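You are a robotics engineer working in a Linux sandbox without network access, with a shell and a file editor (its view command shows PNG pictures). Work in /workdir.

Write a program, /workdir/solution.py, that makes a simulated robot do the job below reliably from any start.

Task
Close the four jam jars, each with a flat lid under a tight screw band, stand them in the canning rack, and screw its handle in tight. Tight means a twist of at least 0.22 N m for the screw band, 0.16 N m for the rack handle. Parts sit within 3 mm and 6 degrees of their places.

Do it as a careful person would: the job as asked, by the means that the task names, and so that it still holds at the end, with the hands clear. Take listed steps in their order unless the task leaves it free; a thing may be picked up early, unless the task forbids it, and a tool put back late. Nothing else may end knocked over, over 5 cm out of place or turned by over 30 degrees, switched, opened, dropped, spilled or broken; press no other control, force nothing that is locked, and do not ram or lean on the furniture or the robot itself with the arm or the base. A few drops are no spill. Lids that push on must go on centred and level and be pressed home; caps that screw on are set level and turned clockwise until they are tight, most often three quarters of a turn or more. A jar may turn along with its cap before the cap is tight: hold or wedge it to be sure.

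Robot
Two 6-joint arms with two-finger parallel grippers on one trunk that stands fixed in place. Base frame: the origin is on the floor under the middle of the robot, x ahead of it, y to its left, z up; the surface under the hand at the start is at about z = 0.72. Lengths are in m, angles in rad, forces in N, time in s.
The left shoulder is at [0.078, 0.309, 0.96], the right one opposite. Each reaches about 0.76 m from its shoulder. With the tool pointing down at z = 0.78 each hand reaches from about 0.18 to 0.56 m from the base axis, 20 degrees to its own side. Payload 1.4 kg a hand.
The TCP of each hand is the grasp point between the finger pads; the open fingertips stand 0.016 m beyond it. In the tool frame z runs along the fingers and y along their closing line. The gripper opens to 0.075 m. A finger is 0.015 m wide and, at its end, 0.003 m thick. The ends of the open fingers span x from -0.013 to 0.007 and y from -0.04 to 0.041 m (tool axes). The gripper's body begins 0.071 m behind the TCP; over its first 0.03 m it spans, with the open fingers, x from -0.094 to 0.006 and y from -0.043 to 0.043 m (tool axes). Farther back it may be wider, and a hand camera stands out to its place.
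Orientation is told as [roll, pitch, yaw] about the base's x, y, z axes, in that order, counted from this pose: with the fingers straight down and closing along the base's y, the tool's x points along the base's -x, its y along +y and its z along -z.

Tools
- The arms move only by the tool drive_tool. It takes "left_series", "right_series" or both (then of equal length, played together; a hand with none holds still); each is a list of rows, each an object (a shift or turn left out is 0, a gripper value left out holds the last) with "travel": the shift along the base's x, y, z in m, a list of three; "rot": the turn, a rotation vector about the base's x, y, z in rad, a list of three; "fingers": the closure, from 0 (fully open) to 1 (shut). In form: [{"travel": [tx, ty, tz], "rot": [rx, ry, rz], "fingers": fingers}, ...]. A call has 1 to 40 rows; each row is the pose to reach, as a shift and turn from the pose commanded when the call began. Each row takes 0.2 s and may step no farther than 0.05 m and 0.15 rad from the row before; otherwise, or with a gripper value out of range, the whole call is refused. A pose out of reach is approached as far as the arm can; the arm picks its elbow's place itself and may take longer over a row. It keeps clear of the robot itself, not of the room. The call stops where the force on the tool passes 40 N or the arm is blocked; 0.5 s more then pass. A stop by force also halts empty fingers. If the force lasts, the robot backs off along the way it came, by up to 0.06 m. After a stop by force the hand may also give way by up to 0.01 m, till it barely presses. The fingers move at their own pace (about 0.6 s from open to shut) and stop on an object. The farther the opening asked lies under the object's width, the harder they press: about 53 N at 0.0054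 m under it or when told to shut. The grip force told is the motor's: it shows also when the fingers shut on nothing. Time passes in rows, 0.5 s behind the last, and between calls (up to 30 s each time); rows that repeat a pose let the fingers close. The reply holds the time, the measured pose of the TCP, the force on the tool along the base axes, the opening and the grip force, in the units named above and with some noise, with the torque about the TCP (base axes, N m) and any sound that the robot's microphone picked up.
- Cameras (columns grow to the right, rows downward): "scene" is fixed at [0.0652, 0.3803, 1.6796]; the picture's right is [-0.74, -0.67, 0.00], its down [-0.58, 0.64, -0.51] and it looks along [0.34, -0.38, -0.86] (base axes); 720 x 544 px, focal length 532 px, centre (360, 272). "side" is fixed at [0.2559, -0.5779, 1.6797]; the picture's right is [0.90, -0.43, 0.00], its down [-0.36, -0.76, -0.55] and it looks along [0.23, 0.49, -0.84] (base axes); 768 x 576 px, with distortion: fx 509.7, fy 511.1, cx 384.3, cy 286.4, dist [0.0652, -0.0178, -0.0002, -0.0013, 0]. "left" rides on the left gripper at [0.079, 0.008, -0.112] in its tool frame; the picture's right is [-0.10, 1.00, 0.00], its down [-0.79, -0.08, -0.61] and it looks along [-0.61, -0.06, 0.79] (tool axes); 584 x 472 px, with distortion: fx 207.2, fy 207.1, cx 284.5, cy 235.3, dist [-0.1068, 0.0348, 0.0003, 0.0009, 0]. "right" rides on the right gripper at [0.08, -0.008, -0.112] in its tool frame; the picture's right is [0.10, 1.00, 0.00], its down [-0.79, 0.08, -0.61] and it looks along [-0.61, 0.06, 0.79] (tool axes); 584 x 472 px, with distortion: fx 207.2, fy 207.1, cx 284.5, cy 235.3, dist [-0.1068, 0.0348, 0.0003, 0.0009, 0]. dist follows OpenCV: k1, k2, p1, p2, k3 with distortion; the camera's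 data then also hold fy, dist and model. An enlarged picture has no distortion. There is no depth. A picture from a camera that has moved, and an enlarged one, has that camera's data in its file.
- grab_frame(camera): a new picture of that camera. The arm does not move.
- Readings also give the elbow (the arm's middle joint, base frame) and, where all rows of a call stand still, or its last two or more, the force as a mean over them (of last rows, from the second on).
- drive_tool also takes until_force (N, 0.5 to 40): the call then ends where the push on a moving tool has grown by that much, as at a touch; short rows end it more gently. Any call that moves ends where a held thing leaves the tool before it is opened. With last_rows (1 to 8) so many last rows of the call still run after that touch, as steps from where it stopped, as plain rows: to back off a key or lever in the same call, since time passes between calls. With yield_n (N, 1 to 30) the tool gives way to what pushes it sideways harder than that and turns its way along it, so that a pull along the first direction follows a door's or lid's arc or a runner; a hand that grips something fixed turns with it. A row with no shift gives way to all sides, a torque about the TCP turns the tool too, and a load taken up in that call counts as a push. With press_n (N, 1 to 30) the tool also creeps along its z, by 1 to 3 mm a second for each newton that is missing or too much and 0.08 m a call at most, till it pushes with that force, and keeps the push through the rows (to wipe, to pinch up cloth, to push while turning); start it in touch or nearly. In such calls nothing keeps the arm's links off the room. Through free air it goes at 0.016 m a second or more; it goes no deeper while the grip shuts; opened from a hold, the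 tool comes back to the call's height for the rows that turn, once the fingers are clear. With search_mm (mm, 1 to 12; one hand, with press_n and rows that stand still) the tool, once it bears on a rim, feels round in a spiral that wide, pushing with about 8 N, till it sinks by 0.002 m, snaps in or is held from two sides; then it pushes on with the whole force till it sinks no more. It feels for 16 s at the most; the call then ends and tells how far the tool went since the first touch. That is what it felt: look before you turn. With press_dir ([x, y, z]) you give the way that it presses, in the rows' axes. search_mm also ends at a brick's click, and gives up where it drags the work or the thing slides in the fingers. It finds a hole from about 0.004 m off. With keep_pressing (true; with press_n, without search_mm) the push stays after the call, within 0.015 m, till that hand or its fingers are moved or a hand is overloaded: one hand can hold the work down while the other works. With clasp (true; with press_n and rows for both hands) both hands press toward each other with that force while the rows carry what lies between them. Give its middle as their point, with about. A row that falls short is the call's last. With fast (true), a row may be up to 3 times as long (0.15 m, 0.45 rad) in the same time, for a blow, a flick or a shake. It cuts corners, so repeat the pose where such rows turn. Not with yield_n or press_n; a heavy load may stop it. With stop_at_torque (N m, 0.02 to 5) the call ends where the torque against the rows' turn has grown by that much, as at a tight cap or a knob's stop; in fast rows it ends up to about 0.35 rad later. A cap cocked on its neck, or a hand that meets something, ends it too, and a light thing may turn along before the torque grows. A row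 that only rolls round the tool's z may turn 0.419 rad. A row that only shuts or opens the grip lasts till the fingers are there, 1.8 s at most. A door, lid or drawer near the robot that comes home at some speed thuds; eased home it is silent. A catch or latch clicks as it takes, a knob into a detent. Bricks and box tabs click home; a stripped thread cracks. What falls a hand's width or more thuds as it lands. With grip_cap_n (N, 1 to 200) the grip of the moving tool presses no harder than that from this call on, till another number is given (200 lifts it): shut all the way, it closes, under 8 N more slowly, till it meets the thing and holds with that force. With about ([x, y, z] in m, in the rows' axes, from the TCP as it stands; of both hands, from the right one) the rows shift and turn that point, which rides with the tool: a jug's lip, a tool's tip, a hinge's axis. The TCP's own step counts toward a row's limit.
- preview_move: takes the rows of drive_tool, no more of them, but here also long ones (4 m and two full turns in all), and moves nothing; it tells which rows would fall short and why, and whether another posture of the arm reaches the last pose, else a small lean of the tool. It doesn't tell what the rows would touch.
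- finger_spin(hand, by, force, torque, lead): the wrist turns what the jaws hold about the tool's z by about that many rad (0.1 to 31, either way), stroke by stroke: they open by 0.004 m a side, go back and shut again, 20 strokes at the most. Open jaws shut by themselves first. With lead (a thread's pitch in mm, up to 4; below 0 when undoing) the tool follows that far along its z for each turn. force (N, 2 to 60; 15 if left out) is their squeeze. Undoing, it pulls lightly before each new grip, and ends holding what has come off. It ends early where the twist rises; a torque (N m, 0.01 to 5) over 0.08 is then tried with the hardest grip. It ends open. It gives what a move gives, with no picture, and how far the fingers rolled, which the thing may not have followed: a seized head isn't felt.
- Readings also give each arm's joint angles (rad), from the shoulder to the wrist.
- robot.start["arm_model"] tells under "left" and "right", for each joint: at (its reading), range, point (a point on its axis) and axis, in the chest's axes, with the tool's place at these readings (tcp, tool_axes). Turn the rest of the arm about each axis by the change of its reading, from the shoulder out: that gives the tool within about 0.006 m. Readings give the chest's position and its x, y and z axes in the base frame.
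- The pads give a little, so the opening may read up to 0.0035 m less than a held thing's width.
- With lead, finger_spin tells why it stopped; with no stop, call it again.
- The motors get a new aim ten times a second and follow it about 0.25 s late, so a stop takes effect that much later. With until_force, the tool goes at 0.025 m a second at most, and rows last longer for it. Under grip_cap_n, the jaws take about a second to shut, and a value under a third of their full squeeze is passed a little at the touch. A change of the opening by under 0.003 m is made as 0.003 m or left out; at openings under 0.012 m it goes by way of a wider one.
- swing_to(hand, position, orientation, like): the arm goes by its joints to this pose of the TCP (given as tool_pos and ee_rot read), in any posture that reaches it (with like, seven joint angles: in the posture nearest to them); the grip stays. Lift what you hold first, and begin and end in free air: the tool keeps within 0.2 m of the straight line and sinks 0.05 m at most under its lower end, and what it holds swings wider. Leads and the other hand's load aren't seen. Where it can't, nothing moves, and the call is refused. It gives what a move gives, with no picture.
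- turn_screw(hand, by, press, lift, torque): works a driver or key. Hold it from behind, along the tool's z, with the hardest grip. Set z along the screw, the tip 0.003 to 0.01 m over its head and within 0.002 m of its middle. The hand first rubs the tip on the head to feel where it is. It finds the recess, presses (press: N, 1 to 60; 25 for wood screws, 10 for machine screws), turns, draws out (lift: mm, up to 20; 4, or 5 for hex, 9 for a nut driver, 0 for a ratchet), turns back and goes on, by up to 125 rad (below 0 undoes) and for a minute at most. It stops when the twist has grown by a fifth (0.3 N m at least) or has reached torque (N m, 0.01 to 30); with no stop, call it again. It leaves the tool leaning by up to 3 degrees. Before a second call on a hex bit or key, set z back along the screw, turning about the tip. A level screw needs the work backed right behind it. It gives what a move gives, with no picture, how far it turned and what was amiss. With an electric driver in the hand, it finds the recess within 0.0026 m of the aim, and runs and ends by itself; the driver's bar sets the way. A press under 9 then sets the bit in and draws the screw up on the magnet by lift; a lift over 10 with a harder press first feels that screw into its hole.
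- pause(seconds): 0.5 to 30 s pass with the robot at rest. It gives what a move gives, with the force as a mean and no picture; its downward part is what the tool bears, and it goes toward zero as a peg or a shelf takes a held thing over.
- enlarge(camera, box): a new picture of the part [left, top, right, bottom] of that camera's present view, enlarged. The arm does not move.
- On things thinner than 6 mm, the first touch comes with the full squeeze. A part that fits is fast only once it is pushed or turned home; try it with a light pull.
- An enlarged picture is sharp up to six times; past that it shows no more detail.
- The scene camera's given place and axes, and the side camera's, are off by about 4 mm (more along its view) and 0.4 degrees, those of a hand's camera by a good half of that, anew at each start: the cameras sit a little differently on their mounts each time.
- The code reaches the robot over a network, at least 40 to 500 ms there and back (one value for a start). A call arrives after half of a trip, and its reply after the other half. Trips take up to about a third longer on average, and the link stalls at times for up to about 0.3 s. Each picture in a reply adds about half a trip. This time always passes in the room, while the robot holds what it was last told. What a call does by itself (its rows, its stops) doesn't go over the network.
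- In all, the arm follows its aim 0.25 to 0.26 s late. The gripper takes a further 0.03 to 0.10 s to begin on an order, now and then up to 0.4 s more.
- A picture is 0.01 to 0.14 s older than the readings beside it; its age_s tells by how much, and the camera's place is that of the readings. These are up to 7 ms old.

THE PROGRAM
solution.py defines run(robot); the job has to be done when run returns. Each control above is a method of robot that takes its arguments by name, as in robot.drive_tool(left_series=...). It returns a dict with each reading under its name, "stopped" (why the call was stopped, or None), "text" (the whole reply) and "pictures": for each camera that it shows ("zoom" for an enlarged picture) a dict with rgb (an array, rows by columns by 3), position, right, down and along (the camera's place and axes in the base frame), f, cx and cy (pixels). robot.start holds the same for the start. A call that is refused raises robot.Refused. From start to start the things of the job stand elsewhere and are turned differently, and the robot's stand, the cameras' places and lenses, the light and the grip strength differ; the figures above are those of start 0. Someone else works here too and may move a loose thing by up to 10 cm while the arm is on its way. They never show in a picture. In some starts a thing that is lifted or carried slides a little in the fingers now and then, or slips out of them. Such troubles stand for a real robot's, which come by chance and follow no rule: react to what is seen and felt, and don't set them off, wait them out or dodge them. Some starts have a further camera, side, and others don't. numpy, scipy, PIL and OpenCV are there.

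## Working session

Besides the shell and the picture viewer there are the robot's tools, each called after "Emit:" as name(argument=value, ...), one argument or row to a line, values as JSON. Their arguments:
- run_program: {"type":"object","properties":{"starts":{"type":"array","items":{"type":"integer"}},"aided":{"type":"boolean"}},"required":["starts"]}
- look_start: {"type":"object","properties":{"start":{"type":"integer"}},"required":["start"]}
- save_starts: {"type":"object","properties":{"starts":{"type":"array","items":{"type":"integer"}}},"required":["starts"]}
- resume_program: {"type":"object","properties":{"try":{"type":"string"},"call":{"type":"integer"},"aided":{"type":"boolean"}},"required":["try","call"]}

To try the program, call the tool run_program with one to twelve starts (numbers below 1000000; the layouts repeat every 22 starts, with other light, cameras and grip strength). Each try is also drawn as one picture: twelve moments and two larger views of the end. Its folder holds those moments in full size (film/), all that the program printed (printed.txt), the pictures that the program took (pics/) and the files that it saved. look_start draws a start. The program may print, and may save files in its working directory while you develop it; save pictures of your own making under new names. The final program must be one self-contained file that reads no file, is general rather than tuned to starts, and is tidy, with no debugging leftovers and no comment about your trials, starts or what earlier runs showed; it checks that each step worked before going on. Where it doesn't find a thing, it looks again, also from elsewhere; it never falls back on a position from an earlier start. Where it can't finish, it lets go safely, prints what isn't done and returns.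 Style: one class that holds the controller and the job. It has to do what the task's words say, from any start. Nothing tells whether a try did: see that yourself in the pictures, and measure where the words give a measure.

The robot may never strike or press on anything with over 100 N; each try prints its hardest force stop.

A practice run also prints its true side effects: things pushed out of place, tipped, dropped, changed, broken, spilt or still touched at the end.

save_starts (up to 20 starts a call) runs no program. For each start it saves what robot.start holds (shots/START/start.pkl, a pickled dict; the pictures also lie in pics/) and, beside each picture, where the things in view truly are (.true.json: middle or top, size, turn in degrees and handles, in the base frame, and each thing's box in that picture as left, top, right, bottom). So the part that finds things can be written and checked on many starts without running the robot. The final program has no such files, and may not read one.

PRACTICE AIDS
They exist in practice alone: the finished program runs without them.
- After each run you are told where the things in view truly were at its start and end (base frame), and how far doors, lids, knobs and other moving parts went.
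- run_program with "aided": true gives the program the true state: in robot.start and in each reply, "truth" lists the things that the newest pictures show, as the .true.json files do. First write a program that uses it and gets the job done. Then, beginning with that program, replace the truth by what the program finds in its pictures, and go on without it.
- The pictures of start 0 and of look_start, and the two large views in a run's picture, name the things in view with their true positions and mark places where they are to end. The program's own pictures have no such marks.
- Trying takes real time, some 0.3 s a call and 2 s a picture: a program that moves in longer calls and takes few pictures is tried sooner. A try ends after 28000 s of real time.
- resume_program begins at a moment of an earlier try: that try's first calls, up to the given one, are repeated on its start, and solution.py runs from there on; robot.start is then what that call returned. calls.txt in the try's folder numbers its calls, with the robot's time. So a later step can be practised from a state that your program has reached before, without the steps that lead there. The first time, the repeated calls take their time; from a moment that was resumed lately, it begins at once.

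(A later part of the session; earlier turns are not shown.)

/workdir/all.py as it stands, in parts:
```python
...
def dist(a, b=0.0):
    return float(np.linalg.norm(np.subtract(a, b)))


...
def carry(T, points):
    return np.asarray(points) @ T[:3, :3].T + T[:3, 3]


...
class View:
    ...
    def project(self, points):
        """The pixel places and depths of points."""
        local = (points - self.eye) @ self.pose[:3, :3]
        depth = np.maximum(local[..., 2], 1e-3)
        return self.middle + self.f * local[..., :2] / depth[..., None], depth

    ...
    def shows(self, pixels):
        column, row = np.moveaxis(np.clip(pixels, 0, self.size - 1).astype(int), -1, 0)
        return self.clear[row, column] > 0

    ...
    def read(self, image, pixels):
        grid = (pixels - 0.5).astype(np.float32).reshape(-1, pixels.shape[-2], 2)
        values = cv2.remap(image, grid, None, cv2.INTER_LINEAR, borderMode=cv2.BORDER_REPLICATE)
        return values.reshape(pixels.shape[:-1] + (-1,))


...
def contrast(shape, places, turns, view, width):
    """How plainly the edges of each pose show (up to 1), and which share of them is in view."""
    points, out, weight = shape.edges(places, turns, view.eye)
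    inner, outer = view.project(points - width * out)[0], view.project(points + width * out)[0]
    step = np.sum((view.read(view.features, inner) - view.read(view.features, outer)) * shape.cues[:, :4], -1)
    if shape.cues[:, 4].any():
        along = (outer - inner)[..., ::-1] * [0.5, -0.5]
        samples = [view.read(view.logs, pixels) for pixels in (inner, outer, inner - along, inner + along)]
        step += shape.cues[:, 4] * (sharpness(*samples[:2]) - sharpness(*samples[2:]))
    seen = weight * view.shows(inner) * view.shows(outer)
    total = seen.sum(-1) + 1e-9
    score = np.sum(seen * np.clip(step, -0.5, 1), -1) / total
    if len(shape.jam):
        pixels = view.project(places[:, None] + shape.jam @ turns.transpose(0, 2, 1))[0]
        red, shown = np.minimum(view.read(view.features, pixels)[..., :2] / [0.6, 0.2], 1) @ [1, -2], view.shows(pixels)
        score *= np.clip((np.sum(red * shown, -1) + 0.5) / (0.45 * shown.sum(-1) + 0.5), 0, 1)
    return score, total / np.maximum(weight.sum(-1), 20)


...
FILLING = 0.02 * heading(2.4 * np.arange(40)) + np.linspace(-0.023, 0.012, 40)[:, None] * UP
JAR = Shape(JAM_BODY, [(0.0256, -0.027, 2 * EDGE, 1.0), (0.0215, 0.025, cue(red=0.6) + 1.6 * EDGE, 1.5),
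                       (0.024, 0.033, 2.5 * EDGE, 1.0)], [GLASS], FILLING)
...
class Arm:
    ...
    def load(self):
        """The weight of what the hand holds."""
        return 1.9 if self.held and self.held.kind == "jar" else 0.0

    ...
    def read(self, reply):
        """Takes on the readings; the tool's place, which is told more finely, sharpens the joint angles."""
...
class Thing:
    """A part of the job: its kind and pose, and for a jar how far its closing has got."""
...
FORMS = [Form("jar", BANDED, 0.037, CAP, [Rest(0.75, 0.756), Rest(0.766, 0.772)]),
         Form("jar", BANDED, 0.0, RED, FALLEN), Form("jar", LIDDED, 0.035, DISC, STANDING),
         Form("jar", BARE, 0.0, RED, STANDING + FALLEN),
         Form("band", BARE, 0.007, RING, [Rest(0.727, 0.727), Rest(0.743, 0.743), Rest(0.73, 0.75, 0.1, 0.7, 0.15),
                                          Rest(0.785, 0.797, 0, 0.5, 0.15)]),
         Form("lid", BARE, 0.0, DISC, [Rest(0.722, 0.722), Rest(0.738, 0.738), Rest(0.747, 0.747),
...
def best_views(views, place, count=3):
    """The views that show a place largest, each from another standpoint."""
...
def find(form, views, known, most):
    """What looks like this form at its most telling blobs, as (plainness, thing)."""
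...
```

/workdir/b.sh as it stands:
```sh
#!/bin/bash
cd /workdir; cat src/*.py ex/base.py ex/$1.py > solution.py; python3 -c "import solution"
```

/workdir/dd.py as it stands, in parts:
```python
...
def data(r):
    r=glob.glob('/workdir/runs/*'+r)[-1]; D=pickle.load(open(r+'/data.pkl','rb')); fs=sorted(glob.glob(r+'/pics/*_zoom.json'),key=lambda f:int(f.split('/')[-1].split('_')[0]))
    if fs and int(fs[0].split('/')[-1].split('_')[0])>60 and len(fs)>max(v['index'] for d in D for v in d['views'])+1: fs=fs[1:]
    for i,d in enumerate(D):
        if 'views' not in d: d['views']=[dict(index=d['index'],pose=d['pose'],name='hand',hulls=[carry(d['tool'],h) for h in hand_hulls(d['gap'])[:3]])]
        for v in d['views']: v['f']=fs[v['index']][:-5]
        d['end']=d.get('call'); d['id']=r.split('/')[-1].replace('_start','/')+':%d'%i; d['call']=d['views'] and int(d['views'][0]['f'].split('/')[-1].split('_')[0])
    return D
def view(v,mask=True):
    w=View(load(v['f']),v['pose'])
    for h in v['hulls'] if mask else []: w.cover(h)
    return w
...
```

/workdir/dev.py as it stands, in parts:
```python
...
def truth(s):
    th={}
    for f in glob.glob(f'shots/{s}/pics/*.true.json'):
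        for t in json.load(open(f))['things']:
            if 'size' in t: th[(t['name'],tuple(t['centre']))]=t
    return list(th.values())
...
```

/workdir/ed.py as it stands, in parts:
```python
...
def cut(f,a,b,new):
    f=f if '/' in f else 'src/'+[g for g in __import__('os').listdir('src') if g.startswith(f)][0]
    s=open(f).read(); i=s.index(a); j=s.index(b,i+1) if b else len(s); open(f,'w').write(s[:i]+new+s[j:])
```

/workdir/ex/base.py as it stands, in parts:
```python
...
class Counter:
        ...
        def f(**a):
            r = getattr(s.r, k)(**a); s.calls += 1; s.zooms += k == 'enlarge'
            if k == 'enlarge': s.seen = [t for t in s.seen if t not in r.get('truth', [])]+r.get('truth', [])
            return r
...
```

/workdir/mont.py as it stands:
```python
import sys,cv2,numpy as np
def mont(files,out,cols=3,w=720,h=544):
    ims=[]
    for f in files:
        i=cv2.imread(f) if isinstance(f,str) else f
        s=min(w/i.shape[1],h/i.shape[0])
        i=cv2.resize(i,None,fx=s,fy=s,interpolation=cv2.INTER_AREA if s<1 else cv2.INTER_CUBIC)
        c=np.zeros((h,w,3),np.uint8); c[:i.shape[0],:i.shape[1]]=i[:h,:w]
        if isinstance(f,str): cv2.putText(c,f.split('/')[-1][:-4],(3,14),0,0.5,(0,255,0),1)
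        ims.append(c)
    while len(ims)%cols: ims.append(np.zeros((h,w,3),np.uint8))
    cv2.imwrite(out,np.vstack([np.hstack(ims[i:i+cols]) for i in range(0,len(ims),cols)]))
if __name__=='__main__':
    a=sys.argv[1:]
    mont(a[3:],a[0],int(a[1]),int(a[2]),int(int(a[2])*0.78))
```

```bash
cd /workdir; cat src/j_job.py; cat ex/base.py ex/go.py
```

```text
    # ---- the job

    def worker(self, thing):
        """The arm that turns an upright thing best, and its longest stroke."""
        strokes = [(arm, self.strokes(arm, thing)[1]) for arm in self.arms]
        return max(strokes, key=lambda found: found[1] - 3 * dist(found[0].shoulder, thing.place))

    def side_for(self, jar):
        """The side to close a jar on: two go to each, as the lids do."""
        return 1 if sum(other.place[1] > jar.place[1] for other in self.parts("jar")) < 2 else -1

    def on_bench(self, jar):
        x, y, z = jar.place
        placed = z < 0.761 and 0.26 < x < 0.41 and (jar.stage > BARE or self.side_for(jar) * (y + 0.04) > 0.1)
        return jar.upright and placed and self.worker(jar)[1] > 2.0

    def bench(self, jar):
        """Stands a jar where it can be worked on from above."""
        places, free = self.free_spots(jar)
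        side = self.side_for(jar)
        merit = np.minimum(free, 0.08) - 0.2 * np.abs(places[:, 0] - 0.32) - 0.08 * np.abs(places[:, 1] - 0.3 * side + 0.04)
        merit -= side * (places[:, 1] + 0.04) < 0.115
        goal = frame(places[np.argmax(merit)] + (TABLE_Z + 0.033) * UP, np.eye(3))
        arm = self.fetch([jar], goal)
        if arm:
            self.put(arm, goal)

    def cover(self, jar):
        """Lays the next part on a jar: first a lid, then a band."""
        kind, seat = ("lid", LID_SEAT) if jar.stage == BARE else ("band", BAND_START)
        goal, parts = shifted(jar.pose, (seat + 0.0075) * UP), self.parts(kind)
        if not parts:
            raise Trouble(f"no {kind} is seen")
        part = min(parts, key=lambda part: dist(part.place, goal[:3, 3]))
        if part in self.obstacles() and dist(part.place, goal[:3, 3]) < 0.03:
            arm = self.worker(jar)[0]
            self.park(self.other(arm))
            self.stow(arm)
            self.square(arm, jar, part)
        else:
            beside = [part for part in parts if (part.place[1] + 0.04) * (jar.place[1] + 0.04) > 0]
            in_hand = [part for part in parts if part not in self.obstacles()]
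            arm = self.fetch(in_hand or (self.troubles < 2 and beside) or parts, goal, jar)
            if not arm:
                return
            if kind == "band":
                self.thread(arm, jar)
            else:
                self.hover(arm, shifted(self.bring(arm, goal, 0.0, jar), (0.0095 - arm.pinch.depth) * UP))
            part = self.release(arm, arm.pinch.width + 0.014)
        for squeezes in range(4):
            self.sight(part, arm)
            off = part.place - jar.place - seat * UP
            if dist(off[:2]) < 0.0018 and off[2] < 0.003 and between(part.axis, UP) < 0.08:
                self.things.remove(part)
                jar.stage, jar.cap = jar.stage + 1, seat
                return
            if dist(off[:2]) > 0.009 or squeezes == 3:
                raise Trouble(f"the {kind} doesn't sit on its jar")
            self.square(arm, jar, part)

    def thread(self, arm, jar):
        """Sets the band in the hand on a jar's thread: tilted, its low side catches the neck, then it is levelled."""
        for _ in range(4):
            goal = shifted(self.bring(arm, shifted(jar.pose, (BAND_START + 0.0075) * UP), 0.002, jar), -0.0075 * UP)
            plans = []
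            for way in unit((goal @ inverse(arm.grip))[:3, 0] * [1, 1, 0]) * [[1], [-1]]:
                level = shifted(goal, 0.0015 * UP - 0.0025 * way)
                tilted = turned(level, 0.26 * np.cross(UP, way), level[:3, 3] + 0.0263 * way - 0.007 * UP)
                ease = self.ease(arm, tilted @ inverse(arm.grip), arm.gap, self.obstacles(jar))
                plans.append((min(ease, 0.6), way, tilted, level))
            _, way, tilted, level = max(plans, key=first)
            start, grip = shifted(tilted, 0.006 * way + 0.012 * UP), arm.grip
            self.guide(arm, [start], 0.3)
            self.settle(arm, start @ inverse(grip), grip[:3, 3], (0.0012, 0.0012, 0.0012))
            self.guide(arm, [shifted(tilted, 0.006 * way), tilted, level, shifted(goal, -0.001 * way - 0.002 * UP)], 0.1)
            self.check_grip(arm)
            band = arm.pose @ arm.grip
            if band[2, 3] < goal[2, 3] + 0.0013 and between(grip[:3, 2], arm.grip[:3, 2]) < 0.08:
                return self.guide(arm, [shifted(band, max(goal[2, 3] - band[2, 3], 0) * UP)], 0.1)
            self.guide(arm, [shifted(band, 0.015 * UP)], 0.1)
        raise Trouble("the band doesn't go over the jar's neck")

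    def square(self, arm, jar, part):
        """Centres a lid or a band by squeezing it together with the glass under it, which is as wide."""
        pinch = part.pinch._replace(height=0.012 if part.kind == "band" else 0.026, depth=0.012, tilt=0.3)
        hands = jar.pose @ grips(pinch).reshape(-1, 4, 4)
        ease = self.ease(arm, hands, OPEN, self.obstacles(jar, part))
        along = np.abs(hands[:, :2, 1] @ unit(part.place[:2] - jar.place[:2]))
        hand = hands[np.argmax(np.where(ease > 0, 0.3 * ease + along - 2 * hands[:, 2, 2], -np.inf))]
        self.travel(arm, shifted(hand, 0.05 * UP), OPEN)
        self.glide(arm, hand, 0.25)
        self.settle(arm, hand, (0, 0, 0), (0.0015, 0.0015, 0.0015))
        self.fingers(arm, 0, 7)
        closing = arm.pose[:3, 1] * [1, 1, 0]
        jar.pose = shifted(jar.pose, closing * (closing @ (arm.place - jar.place)))
        part.pose = shifted(part.pose, closing * (closing @ (arm.place - part.place)))
        self.fingers(arm, OPEN)
        self.glide(arm, shifted(hand, 0.05 * UP))

    def screw_on(self, jar):
        """Runs the band down its thread, then tightens it while the other hand holds the glass."""
        arm = self.worker(jar)[0]
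        self.stow(self.other(arm))
        for _ in range(9):
            stroke = self.regrip(arm, jar)
            if jar.screwed > BAND_TURN and jar.cap < BAND_SEAT + 0.004:
                return self.tighten(arm, jar)
            stroke = min(stroke, max(BAND_TURN - jar.screwed + 0.1, 1.0))
            self.turn(arm, jar.place, stroke, 11)
            jar.screwed += stroke
        raise Trouble("the band doesn't go down its thread")

    def tighten(self, arm, jar):
        """Lifts a jar by its band, takes the glass with the other hand and twists the two against each other."""
        spot, helper, back = jar.pose, self.other(arm), frame(-0.06 * UP, np.eye(3))
        hand, side = self.meeting(arm)
        self.travel(arm, hand)
        self.check_grip(arm)
        self.travel(helper, side @ back, OPEN)
        side = arm.pose @ inverse(hand) @ side
        try:
            self.glide(helper, side, 0.25)
            self.settle(helper, side, (0, 0, 0), (0.002, 0.002, 0.002))
            self.fingers(helper, 0)
            twist = self.strain(arm, BAND_TWIST) if abs(helper.gap - PINCH["jar"].width) < 0.004 else 0.0
        finally:
            self.relax(arm)
            self.fingers(helper, OPEN)
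            self.glide(helper, helper.pose @ back)
        self.park(helper)
        jar.tight = twist > 0.33
        if jar.tight:
            arm.grip, jar.cap = arm.grip @ frame((jar.cap - BAND_SEAT) * UP, np.eye(3)), BAND_SEAT
        else:
            jar.screwed = BAND_TURN - np.pi
        self.put(arm, spot)

    def rack_jar(self, jars):
        """Stands one of the jars in the farthest free ring."""
        seats = [self.rack.pose @ frame(ring + 0.033 * UP, np.eye(3)) for ring in RINGS]
        standing = [jar for jar in self.parts("jar") if jar not in jars]
        free = [seat for seat in seats if all(dist(seat[:3, 3], jar.place) > 0.03 for jar in standing)]
        goal = max(free, key=lambda seat: seat[0, 3])
        arm = self.fetch(jars, goal, self.rack)
        if arm:
            goal = self.insert(arm, self.bring(arm, goal, 0.035, self.rack), 0.035, 0.009)
            self.guide(arm, [shifted(goal, -0.001 * UP)], 0.15)
            self.sight(self.release(arm), arm)

    def racked(self, jar):
        off = carry(self.rack.pose, RINGS + 0.033 * UP) - jar.place
        return jar.upright and np.linalg.norm(off / [0.02, 0.02, 0.008], axis=1).min() < 1

    def mounted(self, handle):
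        off = handle.place - self.rack.place - HANDLE_SEAT * UP
        centred_on_rack = dist(off / [0.012, 0.012, 0.012]) < 1 or handle.screwed > 2 * np.pi
        return handle in self.obstacles() and handle.upright and centred_on_rack

    def mount(self, handle):
        """Stands the handle on the rack's stud."""
        seat = shifted(self.rack.pose, HANDLE_START * UP)
        arm = self.fetch([handle], seat, self.rack)
        if arm:
            self.stow(self.other(arm))
            seat = self.bring(arm, seat, 0.04)
            self.gauge(arm)
            self.insert(arm, seat, 0.015, 0.008)
            self.guide(arm, [shifted(arm.pose @ arm.grip, (seat - arm.pose @ arm.grip)[2, 3] * UP)], 0.1)
            self.release(arm).pose = seat
            self.sight(handle, arm)

    def screw_in(self, handle):
        """Turns the handle down its thread, and on until it resists two short turns in a row."""
        arm = self.worker(handle)[0]
        for _ in range(24):
            stroke = self.regrip(arm, handle) - STEP
            stuck = self.turn(arm, handle.place, stroke, 12, 0.35)
            handle.tight = stuck and all(self.turn(arm, handle.place, 0.09, 12) for _ in range(2))
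            handle.screwed += stroke
            height = max(HANDLE_START - HANDLE_PITCH * handle.screwed / (2 * np.pi), HANDLE_SEAT)
            self.release(arm).pose = frame(np.r_[handle.place[:2], RACK_Z + height], np.eye(3))
            if handle.tight:
                return self.sight(handle, arm)
        raise Trouble("the handle doesn't get tight")

    def undone(self):
        """What is still to do, in words."""
        jars, handles = self.parts("jar"), self.parts("handle")
        closed, racked = sum(jar.tight for jar in jars), sum(self.racked(jar) for jar in jars)
        fast = any(handle.tight and self.mounted(handle) for handle in handles)
        return [words for words, left in ((f"{4 - closed} jars aren't closed tight", closed < 4),
                                          (f"{4 - racked} jars aren't in the rack", racked < 4),
                                          ("the handle isn't screwed in tight", not fast)) if left]

    def steps_left(self):
        """The steps that may be taken next, each with its thing, the most fitting first."""
        jars = sorted(self.parts("jar"), key=lambda jar: (not jar.upright, jar.place[0]))
        open_jars = [jar for jar in jars if not jar.tight]
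        ready = sorted(filter(self.on_bench, open_jars), key=lambda jar: -jar.stage)
        loose = [jar for jar in jars if not self.racked(jar)]
        if open_jars:
            return ([(self.bench, jar) for jar in open_jars if jar not in ready]
                    + [(self.screw_on if jar.stage == BANDED else self.cover, jar) for jar in ready])
        if self.missing("jar"):
            raise Trouble("a jar isn't seen")
        if loose:
            return [(self.rack_jar, loose)]
        if self.missing("handle"):
            raise Trouble("the handle isn't seen")
        return [(self.screw_in if self.mounted(handle) else self.mount, handle) for handle in self.parts("handle")]

    def next_step(self):
        """Takes the first step that is within reach."""
        *steps, (last, thing) = self.steps_left()
        for step, other in steps:
            with suppress(OutOfReach):
                return step(other)
        return last(thing)

    def recover(self):
        """Takes the hands clear after a step that failed; what is being carried stays in them."""
        for arm in self.arms:
            self.relax(arm)
            self.call("pause", seconds=0.5)
            if arm.held and abs(arm.gap - arm.pinch.width) > 0.004:
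                arm.held = None
            if arm.held and dist((arm.pose @ arm.grip)[:3, 3], arm.held.place) < 0.01:
                self.release(arm)
            elif arm.place[2] < 0.88:
                if not arm.held:
                    self.fingers(arm, OPEN if arm.gap > 0.02 else 0.05)
                self.rise(arm, 0.04)
        for arm in self.arms:
            self.park(arm)

    def work(self):
        """Does the job, and takes it up again after each step that fails; tells what is left undone."""
        steps = 0
        while self.troubles < 8 and steps < 150:
            try:
                self.recover()
                if not all(arm.ready for arm in self.arms):
                    self.prepare()
                self.survey()
                if not self.undone():
                    return []
                while self.undone() and steps < 150:
                    steps += 1
                    self.next_step()
                    self.troubles, self.leeway = 0, LEEWAY
            except (Trouble, self.robot.Refused) as trouble:
                print("Trying again:", trouble)
                self.troubles += 1
                if isinstance(trouble, OutOfReach):
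                    self.leeway = min(self.leeway + 0.001, 0.004)
                    for thing in trouble.things:
                        if not thing.tight:
                            self.lose(thing)
        self.let_go()
        return self.undone()

    def let_go(self):
        """Puts down what the hands still hold and takes them clear."""
        for arm in self.arms:
            for step in (self.stow, self.relax, partial(self.rise, height=0.04), self.park):
                try:
                    step(arm)
                except (Trouble, self.robot.Refused) as trouble:
                    print("While letting go:", trouble)


def run(robot):
    undone = Canner(robot).work()
    print("Not done: " + "; ".join(undone) if undone else "Done.")


import pickle, time, traceback
_match = Thing.match
def _m(self, *a, **k):
    r = _match(self, *a, **k); Thing.last = max(getattr(Thing, 'last', 0), r[1]); return r
Thing.match = _m
def mm(v): return ' '.join('%.1f' % x for x in np.asarray(v)*1e3)
class X(Canner):
    """The real program, with a log of what it sees beside the truth."""
    def __init__(self, robot):
        self.log, self.data, self.shots, self.f, self.notes = [], [], [], open('log.txt', 'w'), []
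        super().__init__(Counter(robot))
    off = np.zeros(3)
    def say(self, *a): print(self.robot.calls, *a, file=self.f, flush=True)
    def note(self, s): self.say('!!', s); self.notes.append('%d %s' % (self.robot.calls, s))
    def call(self, control, **a):
        r = super().call(control, **a); self.clock = r['clock']
        self.log.append((control, {k: v[-1] if 'series' in k else v for k, v in a.items()}, r['stopped'], r['text'], [(x.joints.copy(), x.pose, x.force, x.torque, x.gap, x.command) for x in self.arms], self.robot.calls))
        if r['stopped']: self.say('   stop', r['stopped'][:70])
        return r
    def look(self, source, place, size, bare=False):
        v = super().look(source, place, size, bare)
        if v: self.shots.append(dict(index=self.robot.zooms-1, call=self.robot.calls, pose=v.pose, name=getattr(source, 'name', source), hulls=[h for a in self.arms for h in a.hulls()[:3 if a is source else None]]))
        return v
    def tr(self, kind, place):
        k = 'canning' if kind == 'rack' else kind; T = [t for t in self.robot.seen if 'size' in t and k in t['name'] and ('board' in t['name']) == (k == 'board')]
        return min(T, key=lambda t: dist(t['centre'], place)) if T else None
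    def versus(self, th, pose):
        t = self.tr(th.kind, pose[:3, 3])
        if not t: return '?'
        d = pose[:3, 3]-t['centre']-self.off; s = 'err ' + mm(d[:2] if th.kind in ('rack', 'board') else d)
        if t['tilt'] or pose[2, 2] < .9995: s += ' tilt %.0f/%d' % (np.degrees(between(pose[:3, 2], UP)), t['tilt'])
        for k in ('lid', 'band')[:th.stage] if th.kind == 'jar' else ('jar',) if th.kind in ('lid', 'band') else ('rack',) if th.kind == 'handle' else ():
            o = self.tr(k, t['centre'])
            if o and dist(o['centre'], t['centre']) < .08: s += ' | %s %s' % (k, mm(np.subtract(o['centre'], t['centre']))) + ' t%d' % o['tilt']*(o['tilt'] > 0)
        return s
    def record(self, tag, th, arm, guess):
        others = [(o.kind, o.stage, self.pose_of(o)) for o in self.things if o is not th]
        self.data.append(dict(tag=tag, kind=th and th.kind, stage=th and th.stage, views=self.shots, tool=arm and arm.pose, gap=arm and arm.gap, held=arm and arm.held and (arm.held.kind, arm.grip), guess=guess, found=th and self.pose_of(th), cap=th and th.cap, others=others, T=self.robot.seen, call=self.robot.calls))
    def fresh(self): self.shots, self.robot.seen, Thing.last = [], [], 0
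    def sight(self, th, arm):
        self.fresh(); g = th.pose
        try: super().sight(th, arm)
        finally: self.record('sight', th, arm, g); self.say('   sight', th.kind, th.stage or '', '%.1f' % Thing.last, 'v%d' % len(self.shots), 'moved', mm(th.place-g[:3, 3]), 'cap %.1f' % (th.cap*1e3)*(th.stage == 2), self.versus(th, th.pose))
    def check_grip(self, arm):
        self.fresh(); g = arm.grip; th = arm.held
        try: super().check_grip(arm)
        finally: self.record('held', th, arm, arm.pose @ g); self.say('   grip', th.kind, th.stage or '', '%.1f' % Thing.last, 'slid', mm((arm.grip-g)[:3, 3]), '%.1fdeg' % np.degrees(between(g[:3, 2], arm.grip[:3, 2])), self.versus(th, arm.pose @ arm.grip))
    def survey(self):
        self.fresh(); t0 = time.process_time(); old = list(self.things); super().survey(); self.record('survey', None, None, None)
        self.say('survey', len(self.shots), 'views %ds' % (time.process_time()-t0), 'missing', [self.missing(k) for k in LOOSE])
        off = self.off[:2]
        for th in self.things:
            t = self.tr(th.kind, th.place)
            if th.kind != 'board' and th not in old or t and dist(t['centre'][:2]+off, th.place[:2]) > .008: self.say('   ', 'new' if th not in old else 'old', th.kind, th.stage or '', th.place.round(3), self.versus(th, self.pose_of(th)))
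    def prepare(self):
        self.fresh(); super().prepare(); self.say('prepared', self.versus(self.rack, self.rack.pose), [(len(a.sightings), a.calibrate().max().round(1)) for a in self.arms]); t = self.tr('rack', self.rack.place); self.off = (self.rack.place-t['centre'])*[1, 1, 0] if t else self.off
    def strain(self, arm, twist):
        P = arm.pose; T = super().strain(arm, twist); o = self.other(arm); ax = (arm.pose @ arm.grip)[:3, 2]
        self.say('   strain %.0fdeg %.2f %.2f' % (np.degrees(rotvec(arm.pose[:3, :3] @ P[:3, :3].T) @ ax), T, o.torque @ ax)); return T
    def lag(self, arm, q):
        r = Canner.lag(arm, q); self.lags.append('%.1f' % np.degrees(r)); return r
    def turn(self, arm, seat, by, *a):
        P = arm.pose; self.lags = []; r = super().turn(arm, seat, by, *a); self.say('   turn %.0f' % np.degrees(by), r, 'tilt %.0f' % np.degrees(between(P[:3, 2], -UP)), ' '.join(self.lags), 'T %.2f' % arm.torque[2]); return r
    def gauge(self, arm):
        self.fresh(); g = arm.grip; th = arm.held
        try: super().gauge(arm)
        finally:
            self.record('gauge', th, arm, arm.pose @ g); H, R, P = self.tr('handle', arm.place), self.tr('rack', arm.place), arm.pose @ arm.grip
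            self.say('   gauge v%d' % len(self.shots), 'foot moved', mm(carry(P, th.foot)-carry(arm.pose @ g, th.foot)), 'tilt %.1f/%s' % (np.degrees(between(P[:3, 2], UP)), H and H['tilt']), 'relerr', H and R and mm(P[:3, 3]-self.rack.place*[1, 1, 0]-H['centre']+np.multiply(R['centre'], [1, 1, 0])))
    def settle(self, arm, pose, point, within):
        n = self.robot.calls; r = super().settle(arm, pose, point, within); self.settles.append((self.robot.calls-n, r, within[0], arm.load))
        if self.robot.calls-n > 5 or r > .003: self.say('   settle', self.robot.calls-n, '%.1f' % (r*1e3), arm.place.round(2))
        return r
    settles = []
    def thread(self, arm, jar):
        n = self.robot.calls
        try: super().thread(arm, jar)
        finally: self.say('   thread %d calls' % (self.robot.calls-n), mm((arm.pose @ arm.grip)[:3, 3]-jar.place))
    def grasp(self, arm, th, hand):
        try: super().grasp(arm, th, hand)
        finally: self.say('   grasp', arm.name, th.kind, th.place.round(3), 'gap %.1f' % (arm.gap*1e3), 'lean %.0f' % np.degrees(between(hand[:3, 2], -UP)), 'to axis %.0f' % np.degrees(np.arctan2(*-(inverse(hand) @ th.pose)[[0, 2], 2])))
    def insert(self, arm, goal, rise, sink, *a):
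        n = len(self.log)
        try: return super().insert(arm, goal, rise, sink, *a)
        finally: self.say('   insert', mm([((e[4][self.arms.index(arm)][1] @ arm.grip)[2, 3]-goal[2, 3]) for e in self.log[n:]]))
    def next_step(self):
        self.checkpoint(); self.say('step', self.clock, [(j.stage+j.tight) for j in self.parts('jar')])
        try: super().next_step()
        except Trouble as e: self.note('%s @%s' % (str(e)[:50], '/'.join(f.name for f in traceback.extract_tb(e.__traceback__)[2:] if f.name not in ('move', 'glide'))[:60])); raise
    def save(self):
        pickle.dump(dict(log=self.log, settles=self.settles), open('state.pkl', 'wb')); pickle.dump(self.data, open('data.pkl', 'wb'))
    def checkpoint(self, name=None):
        pickle.dump(dict(calls=self.robot.calls, arms=[{**a.__dict__, 'pinch': a.pinch and tuple(a.pinch), 'held': a.held and self.things.index(a.held)} for a in self.arms], scene=self.scene, off=self.off,
            things=[t.__dict__ for t in self.things], cameras={k: {**c, 'rgb': np.zeros(c['rgb'].shape[:2]+(0,))} for k, c in self.cameras.items()}), open('ck_%s.pkl' % (name or '%04d' % self.robot.calls), 'wb'))
    def restore(self, path):
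        d = pickle.load(open(path, 'rb')); self.cameras = d['cameras']; self.off = d.get('off', self.off); self.scene = d['scene'] if 'scene' in d else d['fixed']['scene'] @ camera_pose(self.cameras['scene']); self.things = [Thing(None, None) for t in d['things']]; self.robot.calls = d['calls']; self.clock = 0
        for t, v in zip(self.things, d['things']):
            t.__dict__.update(v)
            if t.stage == 3: t.stage, t.tight, t.cap = BANDED, True, BAND_SEAT
        self.rack = self.parts('rack')[0]; self.arms = [Arm('left', 1), Arm('right', -1)]
        for a, v in zip(self.arms, d['arms']):
            a.__dict__.update(v); a.pinch = a.pinch and Pinch(*a.pinch); a.held = None if a.held is None else self.things[a.held]; a.ready = True
    def go(self):
        import io, contextlib
        try:
            with contextlib.redirect_stdout(io.StringIO()) as out: left = self.work()
            print('LEFT', left, 'calls', self.robot.calls, 'cpu %d' % time.process_time(), 'troubles', out.getvalue().count('\n'), '; '.join(n.split('@')[0] for n in self.notes[:6]))
        finally: self.save()

class Counter:
    def __init__(s, robot): s.r = robot; s.calls = s.zooms = 0; s.seen = []; s.start = robot.start if 'left' in robot.start.get('pictures', {}) else pickle.load(open('/workdir/shots/0/start.pkl', 'rb')); s.Refused = robot.Refused
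    def __getattr__(s, k):
        def f(**a):
            r = getattr(s.r, k)(**a); s.calls += 1; s.zooms += k == 'enlarge'
            if k == 'enlarge': s.seen = [t for t in s.seen if t not in r.get('truth', [])]+r.get('truth', [])
            return r
        return f

def run(robot): X(robot).go()
```

```bash
cd /workdir; cat t57.py; cat t65.py; cat dd.py; cat ed.py; cat mock.py; cat hl.sh; cat sh.py
```

```text
import sys,time
from sh import *
FA=pickle.load(open('fallen.pkl','rb'))
for r,off,TT,_ in pickle.load(open('cand.pkl','rb'))[int(sys.argv[1])::2]:
    d=data(r)[0]; V=[view(v) for v in d['views']][:7]; known=[Thing(k,P,s) for k,s,P in d['others'] if k in('board','rack')]; t0=time.time(); s=''
    for pl,th in sorted(find(FORMS[3],V,known,7),key=first,reverse=True):
        t=min(TT,key=lambda t:dist(t['centre']+off,th.place)); e=dist(t['centre']+off,th.place)*1e3
        ax=next((p[:3,2] for q,p in FA if q==r and dist(p[:3,3],t['centre']+off)<.01),UP); a=np.degrees(between(ax,th.axis))
        if pl>.6: s+=' | '+('X%.1f'%pl if e>30 else '%.1f'%pl+' t%d'%t['tilt']*(t['tilt']>3)+' (%.0f,%.0f)'%(e,a)*bool(e>4 or a>6))
    print(r[-3:],'%ds'%(time.time()-t0),s,flush=True)
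# fill features at true jar sights
from sh import *
R=[]
for r in sorted(glob.glob('runs/02[89]_*')):
    try: D=data(r[5:])
    except Exception as e: continue
    for d in D:
        if d['kind']=='jar' and d['stage']==0 and d['tag'] in('sight','held') and d['views'] and [t for t in d['T'] if 'jar' in t['name'] and 'board' not in t['name']]:
            t=near(d,'jar',d['found'][:3,3])
            if dist(t['centre'],d['found'][:3,3])>.008: continue
            w=masked(d,d['views'][0]); px=w.project(carry(d['found'],FILLING))[0]; jam=JAR.jam; JAR.jam=(); s=judge(JAR,d['found'],[w])/.3; JAR.jam=jam
            R.append((d['id'],d['end'],s,w.read(w.features,px[None])[0],w.shows(px)))
pickle.dump(R,open('fill.pkl','wb')); print(len(R))
from vis import *
def data(r):
    r=glob.glob('/workdir/runs/*'+r)[-1]; D=pickle.load(open(r+'/data.pkl','rb')); fs=sorted(glob.glob(r+'/pics/*_zoom.json'),key=lambda f:int(f.split('/')[-1].split('_')[0]))
    if fs and int(fs[0].split('/')[-1].split('_')[0])>60 and len(fs)>max(v['index'] for d in D for v in d['views'])+1: fs=fs[1:]
    for i,d in enumerate(D):
        if 'views' not in d: d['views']=[dict(index=d['index'],pose=d['pose'],name='hand',hulls=[carry(d['tool'],h) for h in hand_hulls(d['gap'])[:3]])]
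        for v in d['views']: v['f']=fs[v['index']][:-5]
        d['end']=d.get('call'); d['id']=r.split('/')[-1].replace('_start','/')+':%d'%i; d['call']=d['views'] and int(d['views'][0]['f'].split('/')[-1].split('_')[0])
    return D
def view(v,mask=True):
    w=View(load(v['f']),v['pose'])
    for h in v['hulls'] if mask else []: w.cover(h)
    return w
def near(d,k,p): return min([t for t in d['T'] if k in t['name'] and 'board' not in t['name']],key=lambda t:dist(t['centre'],p))
def sub(f,a,b,n=1):
    f=f if '/' in f else 'src/'+[g for g in __import__('os').listdir('src') if g.startswith(f)][0]
    s=open(f).read(); assert a in s,(f,a); open(f,'w').write(s.replace(a,b) if n==0 else s.replace(a,b,n))
def cut(f,a,b,new):
    f=f if '/' in f else 'src/'+[g for g in __import__('os').listdir('src') if g.startswith(f)][0]
    s=open(f).read(); i=s.index(a); j=s.index(b,i+1) if b else len(s); open(f,'w').write(s[:i]+new+s[j:])
# kinematic stand-in for the robot: catches crashes and refused calls; no pictures
import sys,numpy as np,importlib,dev
import solution as S
class Refused(Exception): pass
class Mock:
    Refused=Refused; mock=True
    def __init__(s,n):
        s.start=dev.start(n); s.T={}
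        for k in (n,n%22,n%22+22):
            if k<40:
                for t in dev.truth(k):
                    if not any(o['name']==t['name'] and S.dist(o['centre'],t['centre'])<.02 for o in s.T.values()): s.T[len(s.T)]=t
        s.arm={h:S.Arm(h,d) for h,d in(('left',1),('right',-1))}; s.P={}; s.gap={}; s.held={}; s.clock=0; s.n=0
        for h,a in s.arm.items(): a.read(s.start); s.P[h]=a.forward(a.joints); s.gap[h]=.075
    def bend(s,h):
        f=sys._getframe(2)
        while f and 'bends' not in f.f_locals: f=f.f_back
        return f.f_locals['bends'][-1] if f else s.b.get(h,0)
    b={}
    def true(s,h): a=s.arm[h]; return a.pose_at(a.backward(s.P[h]))
    def reply(s,stopped=None):
        r=dict(stopped=stopped,text='',clock=s.clock,pictures={}); s.n+=1
        for h,P in s.P.items():
            r.update({h+'_joint angles':np.insert(S.Arm(h,1 if h=='left' else -1).backward(P),2,0),h+'_tool_pos':P[:3,3],h+'_ee_rot':S.Rotation.from_matrix(P[:3,:3]@S.DOWN).as_euler('xyz'),h+'_finger_gap':s.gap[h],h+'_ft_force':[0.,0,0],h+'_ft_torque':[0.,0,0],h+'_gripper_force':0})
        return r
    def drive_tool(s,left_series=None,right_series=None,**o):
        for h,rows in(('left',left_series),('right',right_series)):
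            if not rows: continue
            assert 1<=len(rows)<=40; P0=s.P[h]; prev=P0; a=s.arm[h]; q=a.backward(P0); s.cmd=getattr(s,'cmd',{}); C0=s.cmd.get(h,P0); prev=C0
            for r in rows:
                C=S.frame(C0[:3,3]+r.get('travel',0),S.rot(r.get('rot',[0.,0,0]))@C0[:3,:3])
                if S.dist(C[:3,3],prev[:3,3])>.05 or S.dist(S.rotvec(C[:3,:3]@prev[:3,:3].T))>.15: raise Refused('step')
                prev=C; c=a.backward(C)
                if a.room(c)<0: print('OUT OF REACH',c.round(2))
                c=c-s.bend(h); q=np.clip(q,c-S.JOINT_DRAG,c+S.JOINT_DRAG); s.P[h]=a.forward(q); s.clock+=.2
                if 'fingers' in r: s.gap[h]=.075*(1-r['fingers']) or s.width
            s.b={**s.b,h:(lambda: s.bend(h))()}; s.cmd[h]=C; s.clock+=.5
        return s.reply()
    def pause(s,seconds): return s.reply()
    def grab_frame(s,camera): return dict(s.reply(),truth=[dict(t,centre=list(t['centre'])) for t in s.T.values()])
    def enlarge(s,camera,box):
        p=dict(s.start['pictures'][camera]); return dict(pictures={'zoom':p})
from solution import *
class M(Canner):
    def T(s): return s.robot.grab_frame('scene')['truth']
    def conv(s,t):
        k='board' if 'board' in t['name'] else 'rack' if 'canning' in t['name'] else [k for k in LOOSE if k in t['name']][0]
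        p=np.array(t['centre'],float); y=np.radians(t['yaw'])
        if k=='board': p[2]=.728; y+=np.pi/2
        if k=='rack': p[2]=RACK_Z
        for (x0,y0),b in {(.708,-.469):185,(.575,-.563):220,(.714,.245):5,(.757,-.403):-2,(.631,-.427):43,(.543,-.515):-78,(.732,.141):8,(.613,-.533):-95,(.536,-.419):-25,(.72,-.319):0,(.767,-.405):-2}.items():
            if dist(p[:2],(x0,y0))<.004: y=np.radians(b+90)
        p[0]+=s.DX
        return Thing(k,frame(p,rot(y*UP) if t['tilt']<2 else rot(np.radians(t['tilt'])*heading(np.float64(y)))))
    def prepare(s):
        s.things=[s.conv(t) for t in s.T()]; s.rack=s.parts('rack')[0]
        for t in s.things:
            if t.kind in LOOSE and t.axis[2]<.999 and (t.kind=='band' or s.edge):
                b=min(s.parts('board'),key=lambda b:dist(b.place,t.place)); d=unit((t.place-b.place)*[1,1,0]); t.pose=frame(t.place,rot(between(t.axis,UP)*np.cross(UP,d)))
        for a in s.arms: a.ready=True
    edge=False; DX=float(__import__("os").environ.get("DX",0))
    def survey(s):
        for b in s.parts('board'): s.glance(min(s.arms,key=lambda a:dist(a.shoulder,b.place)),b.place)
    def look(s,*a,**k): pass
    def sight(s,th,arm):
        if th.kind in('lid','band'):
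            for j in s.parts('jar'):
                if dist(j.place[:2],th.place[:2])<.01 and th.place[2]>.78: th.pose=frame(j.place+(.033 if th.kind=='lid' else .036)*UP,np.eye(3))
        if th.screwed>BAND_TURN: th.cap=BAND_SEAT
    def check_grip(s,arm): pass
    def strain(s,*a): super().strain(*a); return 1
    def gauge(s,arm):
        L=Thing.locate; F=Thing.follow; Thing.locate=lambda *a: True; Thing.follow=lambda t,p,*a:(p,2); s.look_at=lambda *a: type('V',(),dict(pose=np.eye(4)))(); t=s.travel; s.eyes=[]
        s.travel=lambda a,p,*k:(s.eyes.append((p@a.eye)[:3,3]-carry(arm.pose@arm.grip,arm.held.foot)),t(a,p,*k))
        super().gauge(arm); s.travel=t; Thing.locate=L; Thing.follow=F
        print(arm.name,'gauge',[(round(np.degrees(np.arctan2(e[1],e[0]))),round(np.degrees(np.arcsin(unit(e)[2]))),round(dist(e),2)) for e in s.eyes[:-1]],end=' ')
    def turn(s,arm,*a,**o):
        super().turn(arm,*a,**o); s.h=getattr(s,'h',0)+(arm.held.kind=='handle'); arm.held.kind=='handle' and s.h==1 and print('stroke %.0f'%np.degrees(a[1]),end=' '); return s.h>1
    def grasp(s,arm,th,hand):
        e=endwise(inverse(th.pose)@hand); s.robot.width=th.pinch.length if e else th.pinch.width; super().grasp(arm,th,hand)
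        if s.V: print(arm.name[0],th.kind+'END'*int(e),th.place.round(2),'lean%.0f'%np.degrees(between(hand[:3,2],-UP)),end='; ')
    def tighten(s,*a): s.robot.width=.055; super().tighten(*a)
    V=False
if __name__=='__main__':
    import os,time; os.chdir('/workdir'); M.V='v' in sys.argv; M.edge='e' in sys.argv
    for n in [a for a in sys.argv[1:] if a.isdigit()]: t0=time.time(); m=Mock(int(n)); c=M(m); print('== mock',n,c.work(),'calls',m.n,'clock',round(m.clock),'cpu %d'%(time.time()-t0),flush=True)
#!/bin/bash
# handle part of a log: hl.sh RUN lines
f=$(ls -d runs/*$1)/log.txt; n=$(grep -n "sight handle\|no handle\|handle isn't seen" $f | head -1 | cut -d: -f1); echo "== $1"; tail -n +$n $f | head -${2:-30} | cut -c1-150 | sed 's/   */ /g'
# sh.py RUN call... : overlays of the records ending at these calls
import sys
from dd import *
def masked(d,v):
    w=view(v); p=d['found'][:3,3]
    return w.without(carry(P,h) for k,s,P in d['others'] if k not in('rack','board') and (d['kind']=='rack' or dist(w.eye,P[:3,3])<dist(w.eye,p)) for h in Thing(k,P,s).hulls())
def thing(d,pose):
    th=Thing(d['kind'],pose,d['stage']); th.cap=d['cap']; return th
def tile(d,v,size=360,zoom=.13):
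    w=masked(d,v); th=thing(d,d['found']); sh,l,h=th.mark(); P=shifted(th.pose,h*th.axis); rgb=(np.exp(w.logs)-10)*(.45+.55*w.clear[...,None])
    im=cv2.resize(crop(draw(w,[(sh,P)],rgb),w,P[:3,3],zoom),(size,size),interpolation=cv2.INTER_AREA)
    cv2.putText(im,'%s %s %.2f'%(d['id'][4:].split(':')[0],d['end'],judge(sh,P,[w])/l),(3,14),0,.5,(0,255,255),1); return im
if __name__=='__main__':
    ims=[]
    for a in sys.argv[1:]:
        if not a.isdigit() or '_' in a: D=data(a); continue
        ims+=[tile(d,v) for d in D if d['end']==int(a) for v in d['views']]
    mont(ims,'v/a.png',min(4,len(ims)),360,360)
```

```bash
cd /workdir; export OMP_NUM_THREADS=1; ./b.sh go; cat > t66.py <<'E'
import sys,time
from sh import *
JAR.jam=(); out=[]
for r,off,TT,_ in pickle.load(open('cand.pkl','rb'))[int(sys.argv[1])::2]:
    d=data(r)[0]; V=[view(v) for v in d['views']][:7]; known=[Thing(k,P,s) for k,s,P in d['others'] if k in('board','rack')]
    for pl,th in find(FORMS[3],V,known,8):
        t=min(TT,key=lambda t:dist(t['centre']+off,th.place)); e=dist(t['centre']+off,th.place)*1e3
        W=best_views(V,th.place)
        F=[(w.read(w.features,w.project(carry(th.pose,FILLING))[0][None])[0],w.shows(w.project(carry(th.pose,FILLING))[0])) for w in W]
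        out.append((r,pl,e,th.place,F))
pickle.dump(out,open('ff%s.pkl'%sys.argv[1],'wb'))
E
(python3 t66.py 0 & python3 t66.py 1; wait); cat > t67.py <<'E'
import pickle,numpy as np
out=pickle.load(open('ff0.pkl','rb'))+pickle.load(open('ff1.pkl','rb'))
for r,pl,e,p,F in out:
    if e>30 and pl>.85: print(r[-3:],'%.1f'%pl,p.round(2),' | '.join('r %.2f %.2f %.2f g %.2f %.2f'%(*np.percentile(f[s,0],[25,50,85]),*np.percentile(f[s,1],[50,80])) for f,s in F if s.sum()>3))
T=[(f,s) for r,pl,e,p,F in out if e<10 for f,s in F if s.sum()>3]+[(f,s) for _,_,_,f,s in pickle.load(open('fill.pkl','rb')) if s.sum()>3]
print(len(T),'red mean',np.percentile([np.minimum(f[s,0]/.6,1).mean() for f,s in T],[0,1,2,5,10,50]).round(2),'gold mean',np.percentile([np.minimum(f[s,1]/.2,1).mean() for f,s in T],[50,90,95,98,99,100]).round(2),'gold>.2',np.percentile([(f[s,1]>.2).mean() for f,s in T],[50,90,95,98,99,100]).round(2))
E
python3 t67.py
```

```text
t66 1.2 [ 0.56 -0.68  0.75] r 0.00 1.12 1.35 g 0.00 0.30
t66 1.0 [ 0.59 -0.7   0.75] r 0.00 1.08 1.35 g 0.00 0.54 | r 0.96 1.32 1.41 g 0.00 0.00
t72 1.1 [ 0.57 -0.74  0.75] r 0.00 1.08 1.35 g 0.00 0.31
100 0.9 [ 0.57 -0.73  0.77] r 0.38 1.22 1.32 g 0.00 0.03 | r 0.92 1.36 1.40 g 0.00 0.00
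100 0.9 [0.39 0.14 0.75] r 0.04 0.07 0.14 g 0.03 0.04 | r 0.23 0.25 0.29 g 0.00 0.00
102 0.9 [ 0.73 -0.51  0.76] r 0.00 0.00 0.01 g 0.01 0.06 | r 0.00 0.31 1.70 g 0.00 0.19 | r 0.00 1.02 1.46 g 0.00 0.14
102 1.1 [ 0.58 -0.74  0.75] r 0.03 1.29 1.35 g 0.00 0.28
102 1.2 [ 0.4  -0.25  0.75] r 0.00 0.18 0.35 g 0.00 0.00 | r 0.12 0.20 0.26 g 0.00 0.00
t88 1.2 [ 0.56 -0.68  0.75] r 0.00 1.16 1.27 g 0.00 0.46
t93 0.9 [ 0.32 -0.29  0.75] r 0.21 0.27 0.36 g 0.00 0.00 | r 0.05 0.09 0.27 g 0.00 0.01
t96 1.7 [ 0.6  -0.7   0.75] r 1.25 1.36 1.39 g 0.00 0.00
t71 1.2 [ 0.55 -0.64  0.76] r 0.01 1.28 1.34 g 0.00 0.34
t71 1.1 [ 0.33 -0.23  0.76] r 0.00 0.09 0.24 g 0.03 0.07 | r 0.05 0.15 0.25 g 0.00 0.03
t71 1.1 [0.39 0.11 0.75] r 0.01 0.10 0.17 g 0.00 0.02
t74 0.9 [ 0.58 -0.62  0.76] r 0.01 1.29 1.38 g 0.00 0.23
t74 1.5 [ 0.43 -0.11  0.76] r 0.00 0.06 0.18 g 0.02 0.06
101 1.0 [ 0.58 -0.69  0.75] r 0.00 1.20 1.33 g 0.00 0.41 | r 0.00 0.00 1.28 g 0.16 0.39
105 1.2 [ 0.56 -0.7   0.75] r 0.00 1.24 1.32 g 0.00 0.38
105 1.5 [ 0.38 -0.25  0.77] r 0.13 0.26 0.36 g 0.00 0.10 | r 0.00 0.09 0.22 g 0.00 0.03
t89 1.0 [ 0.55 -0.68  0.76] r 0.00 1.27 1.36 g 0.00 0.34 | r 0.00 1.09 1.36 g 0.00 0.31
t92 1.0 [ 0.58 -0.7   0.75] r 0.00 0.00 0.00 g 0.41 0.54
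t97 1.1 [0.38 0.39 0.77] r 0.30 0.37 0.43 g 0.00 0.00
481 red mean [0.27 0.38 0.41 0.48 0.58 0.87] gold mean [0.   0.04 0.08 0.12 0.15 0.23] gold>.2 [0. 0. 0. 0. 0. 0.]
```

```bash
cd /workdir; cat > t67.py <<'E'
import pickle,numpy as np
out=pickle.load(open('ff0.pkl','rb'))+pickle.load(open('ff1.pkl','rb'))
def rg(f,s): return np.clip((f[s,:2]-[.3,.15])/[.3,.1],0,1).mean(0)
for r,pl,e,p,F in out:
    if e>30 and pl>.95: print(r[-3:],'%.1f'%pl,p.round(2),' | '.join('%.2f %.2f'%tuple(rg(f,s)) for f,s in F if s.sum()>3))
T=np.array([rg(f,s) for r,pl,e,p,F in out if e<10 for f,s in F if s.sum()>3]+[rg(f,s) for _,_,_,f,s in pickle.load(open('fill.pkl','rb')) if s.sum()>3])
print(np.percentile(T[:,0],[0,.5,1,2,5,10,50]).round(2),np.percentile(T[:,1],[90,98,99,100]).round(2))
E
python3 t67.py
```

```text
t66 1.2 [ 0.56 -0.68  0.75] 0.65 0.31
t66 1.0 [ 0.59 -0.7   0.75] 0.65 0.33 | 0.90 0.04
t72 1.1 [ 0.57 -0.74  0.75] 0.62 0.32
102 1.1 [ 0.58 -0.74  0.75] 0.63 0.26
102 1.2 [ 0.4  -0.25  0.75] 0.05 0.00 | 0.02 0.00
t88 1.2 [ 0.56 -0.68  0.75] 0.55 0.40
t96 1.7 [ 0.6  -0.7   0.75] 1.00 0.00
t71 1.2 [ 0.55 -0.64  0.76] 0.70 0.25
t71 1.1 [ 0.33 -0.23  0.76] 0.02 0.00 | 0.02 0.00
t71 1.1 [0.39 0.11 0.75] 0.00 0.00
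t74 1.5 [ 0.43 -0.11  0.76] 0.01 0.00
101 1.0 [ 0.58 -0.69  0.75] 0.60 0.38 | 0.43 0.47
105 1.2 [ 0.56 -0.7   0.75] 0.62 0.36
105 1.5 [ 0.38 -0.25  0.77] 0.07 0.00 | 0.00 0.00
t89 1.0 [ 0.55 -0.68  0.76] 0.70 0.29 | 0.59 0.36
t92 1.0 [ 0.58 -0.7   0.75] 0.05 0.85
t97 1.1 [0.38 0.39 0.77] 0.24 0.00
[0.19 0.27 0.32 0.33 0.4  0.51 0.82] [0.   0.   0.   0.01]
```

```bash
cd /workdir; export OMP_NUM_THREADS=1; python3 - <<'E'
from ed import *
cut('b_see',"        red, shown = np.minimum","    return score, total","""        red = np.clip((view.read(view.features, pixels)[..., :2] - [0.3, 0.15]) / [0.3, 0.1], 0, 1) @ [1, -3]
        shown = view.shows(pixels)
        score *= np.clip((np.sum(red * shown, -1) + 0.5) / (0.2 * shown.sum(-1) + 0.5), 0, 1)
""")
E
./b.sh go; (python3 t57.py 0 > m1.txt & python3 t57.py 1 > m2.txt; wait); cat m1.txt m2.txt
```

```text
t66 14s  | 2.1 | 2.0 | 2.0 | 1.9 | X0.9 | X0.8
t69 11s  | 2.3 | 2.3 | 2.2 | 2.0
t72 9s  | 2.0 | 2.0 | 2.0 | 2.0 | X1.1
100 26s  | 2.1 | 2.1 | 2.1 | 1.1 t56 | X0.9
102 21s  | 2.2 | 2.1 t90 | 2.0 | 1.9 | 1.6 t90 (5,176)
t88 11s  | 2.1 | 2.1 | 2.0 | 2.0
t90 11s  | 2.1 | 2.0 | 2.0 | 1.3 t88
t93 19s  | 2.1 | 2.1 | 1.9 | 1.9 t90
t96 14s  | 2.0 | 1.9 | 1.8 | 1.7 t21 | X1.7
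t67 12s  | 2.2 | 2.1 | 1.9 | 1.9
t71 17s  | 2.1 | 2.0 | 2.0 | 1.9 t90 | X1.1
t74 14s  | 2.1 | 1.9 | 1.9 | 1.7 t21 | X0.8
101 17s  | 2.2 | 2.1 (6,0) | 2.1 | 1.5 t90
105 23s  | 2.1 | 2.1 | 1.3 t90 | 1.3 t90
t89 19s  | 2.1 | 2.0 | 1.7 | 1.6 | X0.8
t92 23s  | 2.0 | 1.8 | 1.5 t90 | 1.4 t90
t95 16s  | 2.0 | 2.0 | 2.0 | 1.8
t97 10s  | 2.2 | 2.0 | 2.0 | 1.9 | X1.1 | X0.7
```

```bash
cd /workdir; cat dev.py | head -30; python3 - <<'E'
import dev,numpy as np,collections
D=collections.defaultdict(list)
for n in range(40):
    for t in dev.truth(n): D[t['name']].append(t['centre'])
for k,v in D.items(): v=np.array(v); print(k,len(v),v.min(0).round(2),v.max(0).round(2))
E
```

```text
import json,glob,pickle,cv2,numpy as np
def load(f):
    f=f.replace('.png','').replace('.json','')
    p=json.load(open(f+'.json'))
    for k in ('position','right','down','along','dist'):
        if k in p: p[k]=np.array(p[k],float)
    p['rgb']=cv2.imread(f+'.png')[...,::-1].copy()
    return p
def proj(p,P):
    d=np.asarray(P,float)-p['position']
    x=d@p['right']/(d@p['along']); y=d@p['down']/(d@p['along'])
    if 'dist' in p:
        k1,k2,p1,p2,k3=p['dist']; r2=x*x+y*y; s=1+k1*r2+k2*r2*r2+k3*r2**3
        x,y=x*s+2*p1*x*y+p2*(r2+2*x*x), y*s+p1*(r2+2*y*y)+2*p2*x*y
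    return np.stack([p['cx']+p['f']*x,p['cy']+p.get('fy',p['f'])*y],-1)
def ortho(p,c,half,z,res):
    n=int(round(2*half/res))
    u=(np.arange(n)-n/2+0.5)*res
    P=np.zeros((n,n,3)); P[...,0]=c[0]+u[None,:]; P[...,1]=c[1]-u[:,None]; P[...,2]=z
    m=proj(p,P).astype(np.float32)-0.5
    return cv2.remap(p['rgb'],m[...,0],m[...,1],cv2.INTER_CUBIC)
def truth(s):
    th={}
    for f in glob.glob(f'shots/{s}/pics/*.true.json'):
        for t in json.load(open(f))['things']:
            if 'size' in t: th[(t['name'],tuple(t['centre']))]=t
    return list(th.values())
def start(s): return pickle.load(open(f'shots/{s}/start.pkl','rb'))
def zooms(run):
    L=pickle.load(open(f'{run}/log.pkl','rb')); fs=sorted(glob.glob(f'{run}/pics/*_zoom.json'),key=lambda f:int(f.split('/')[-1].split('_')[0]))
canning rack 40 [ 0.42 -0.17  0.74] [ 0.6  -0.01  0.74]
strawberry jam jar 160 [ 0.42 -0.6   0.75] [0.76 0.34 0.77]
flat lid 160 [ 0.48 -0.46  0.75] [0.58 0.28 0.75]
screw band 160 [ 0.31 -0.55  0.73] [0.63 0.35 0.74]
rack handle 40 [ 0.38 -0.56  0.73] [ 0.71 -0.21  0.75]
jam jar board 69 [ 0.5  -0.45  0.73] [0.57 0.28 0.73]
```

```bash
cd /workdir; python3 mont.py v/a.png 3 520 shots/{8,3,16,4,12,17}/pics/*scene.png 2>&1 | tail -1; ls shots/8/pics
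```

```text
000_left.json
000_left.png
000_left.true.json
000_right.json
000_right.png
000_right.true.json
000_scene.json
000_scene.png
000_scene.true.json
000_side.json
000_side.png
000_side.true.json
```

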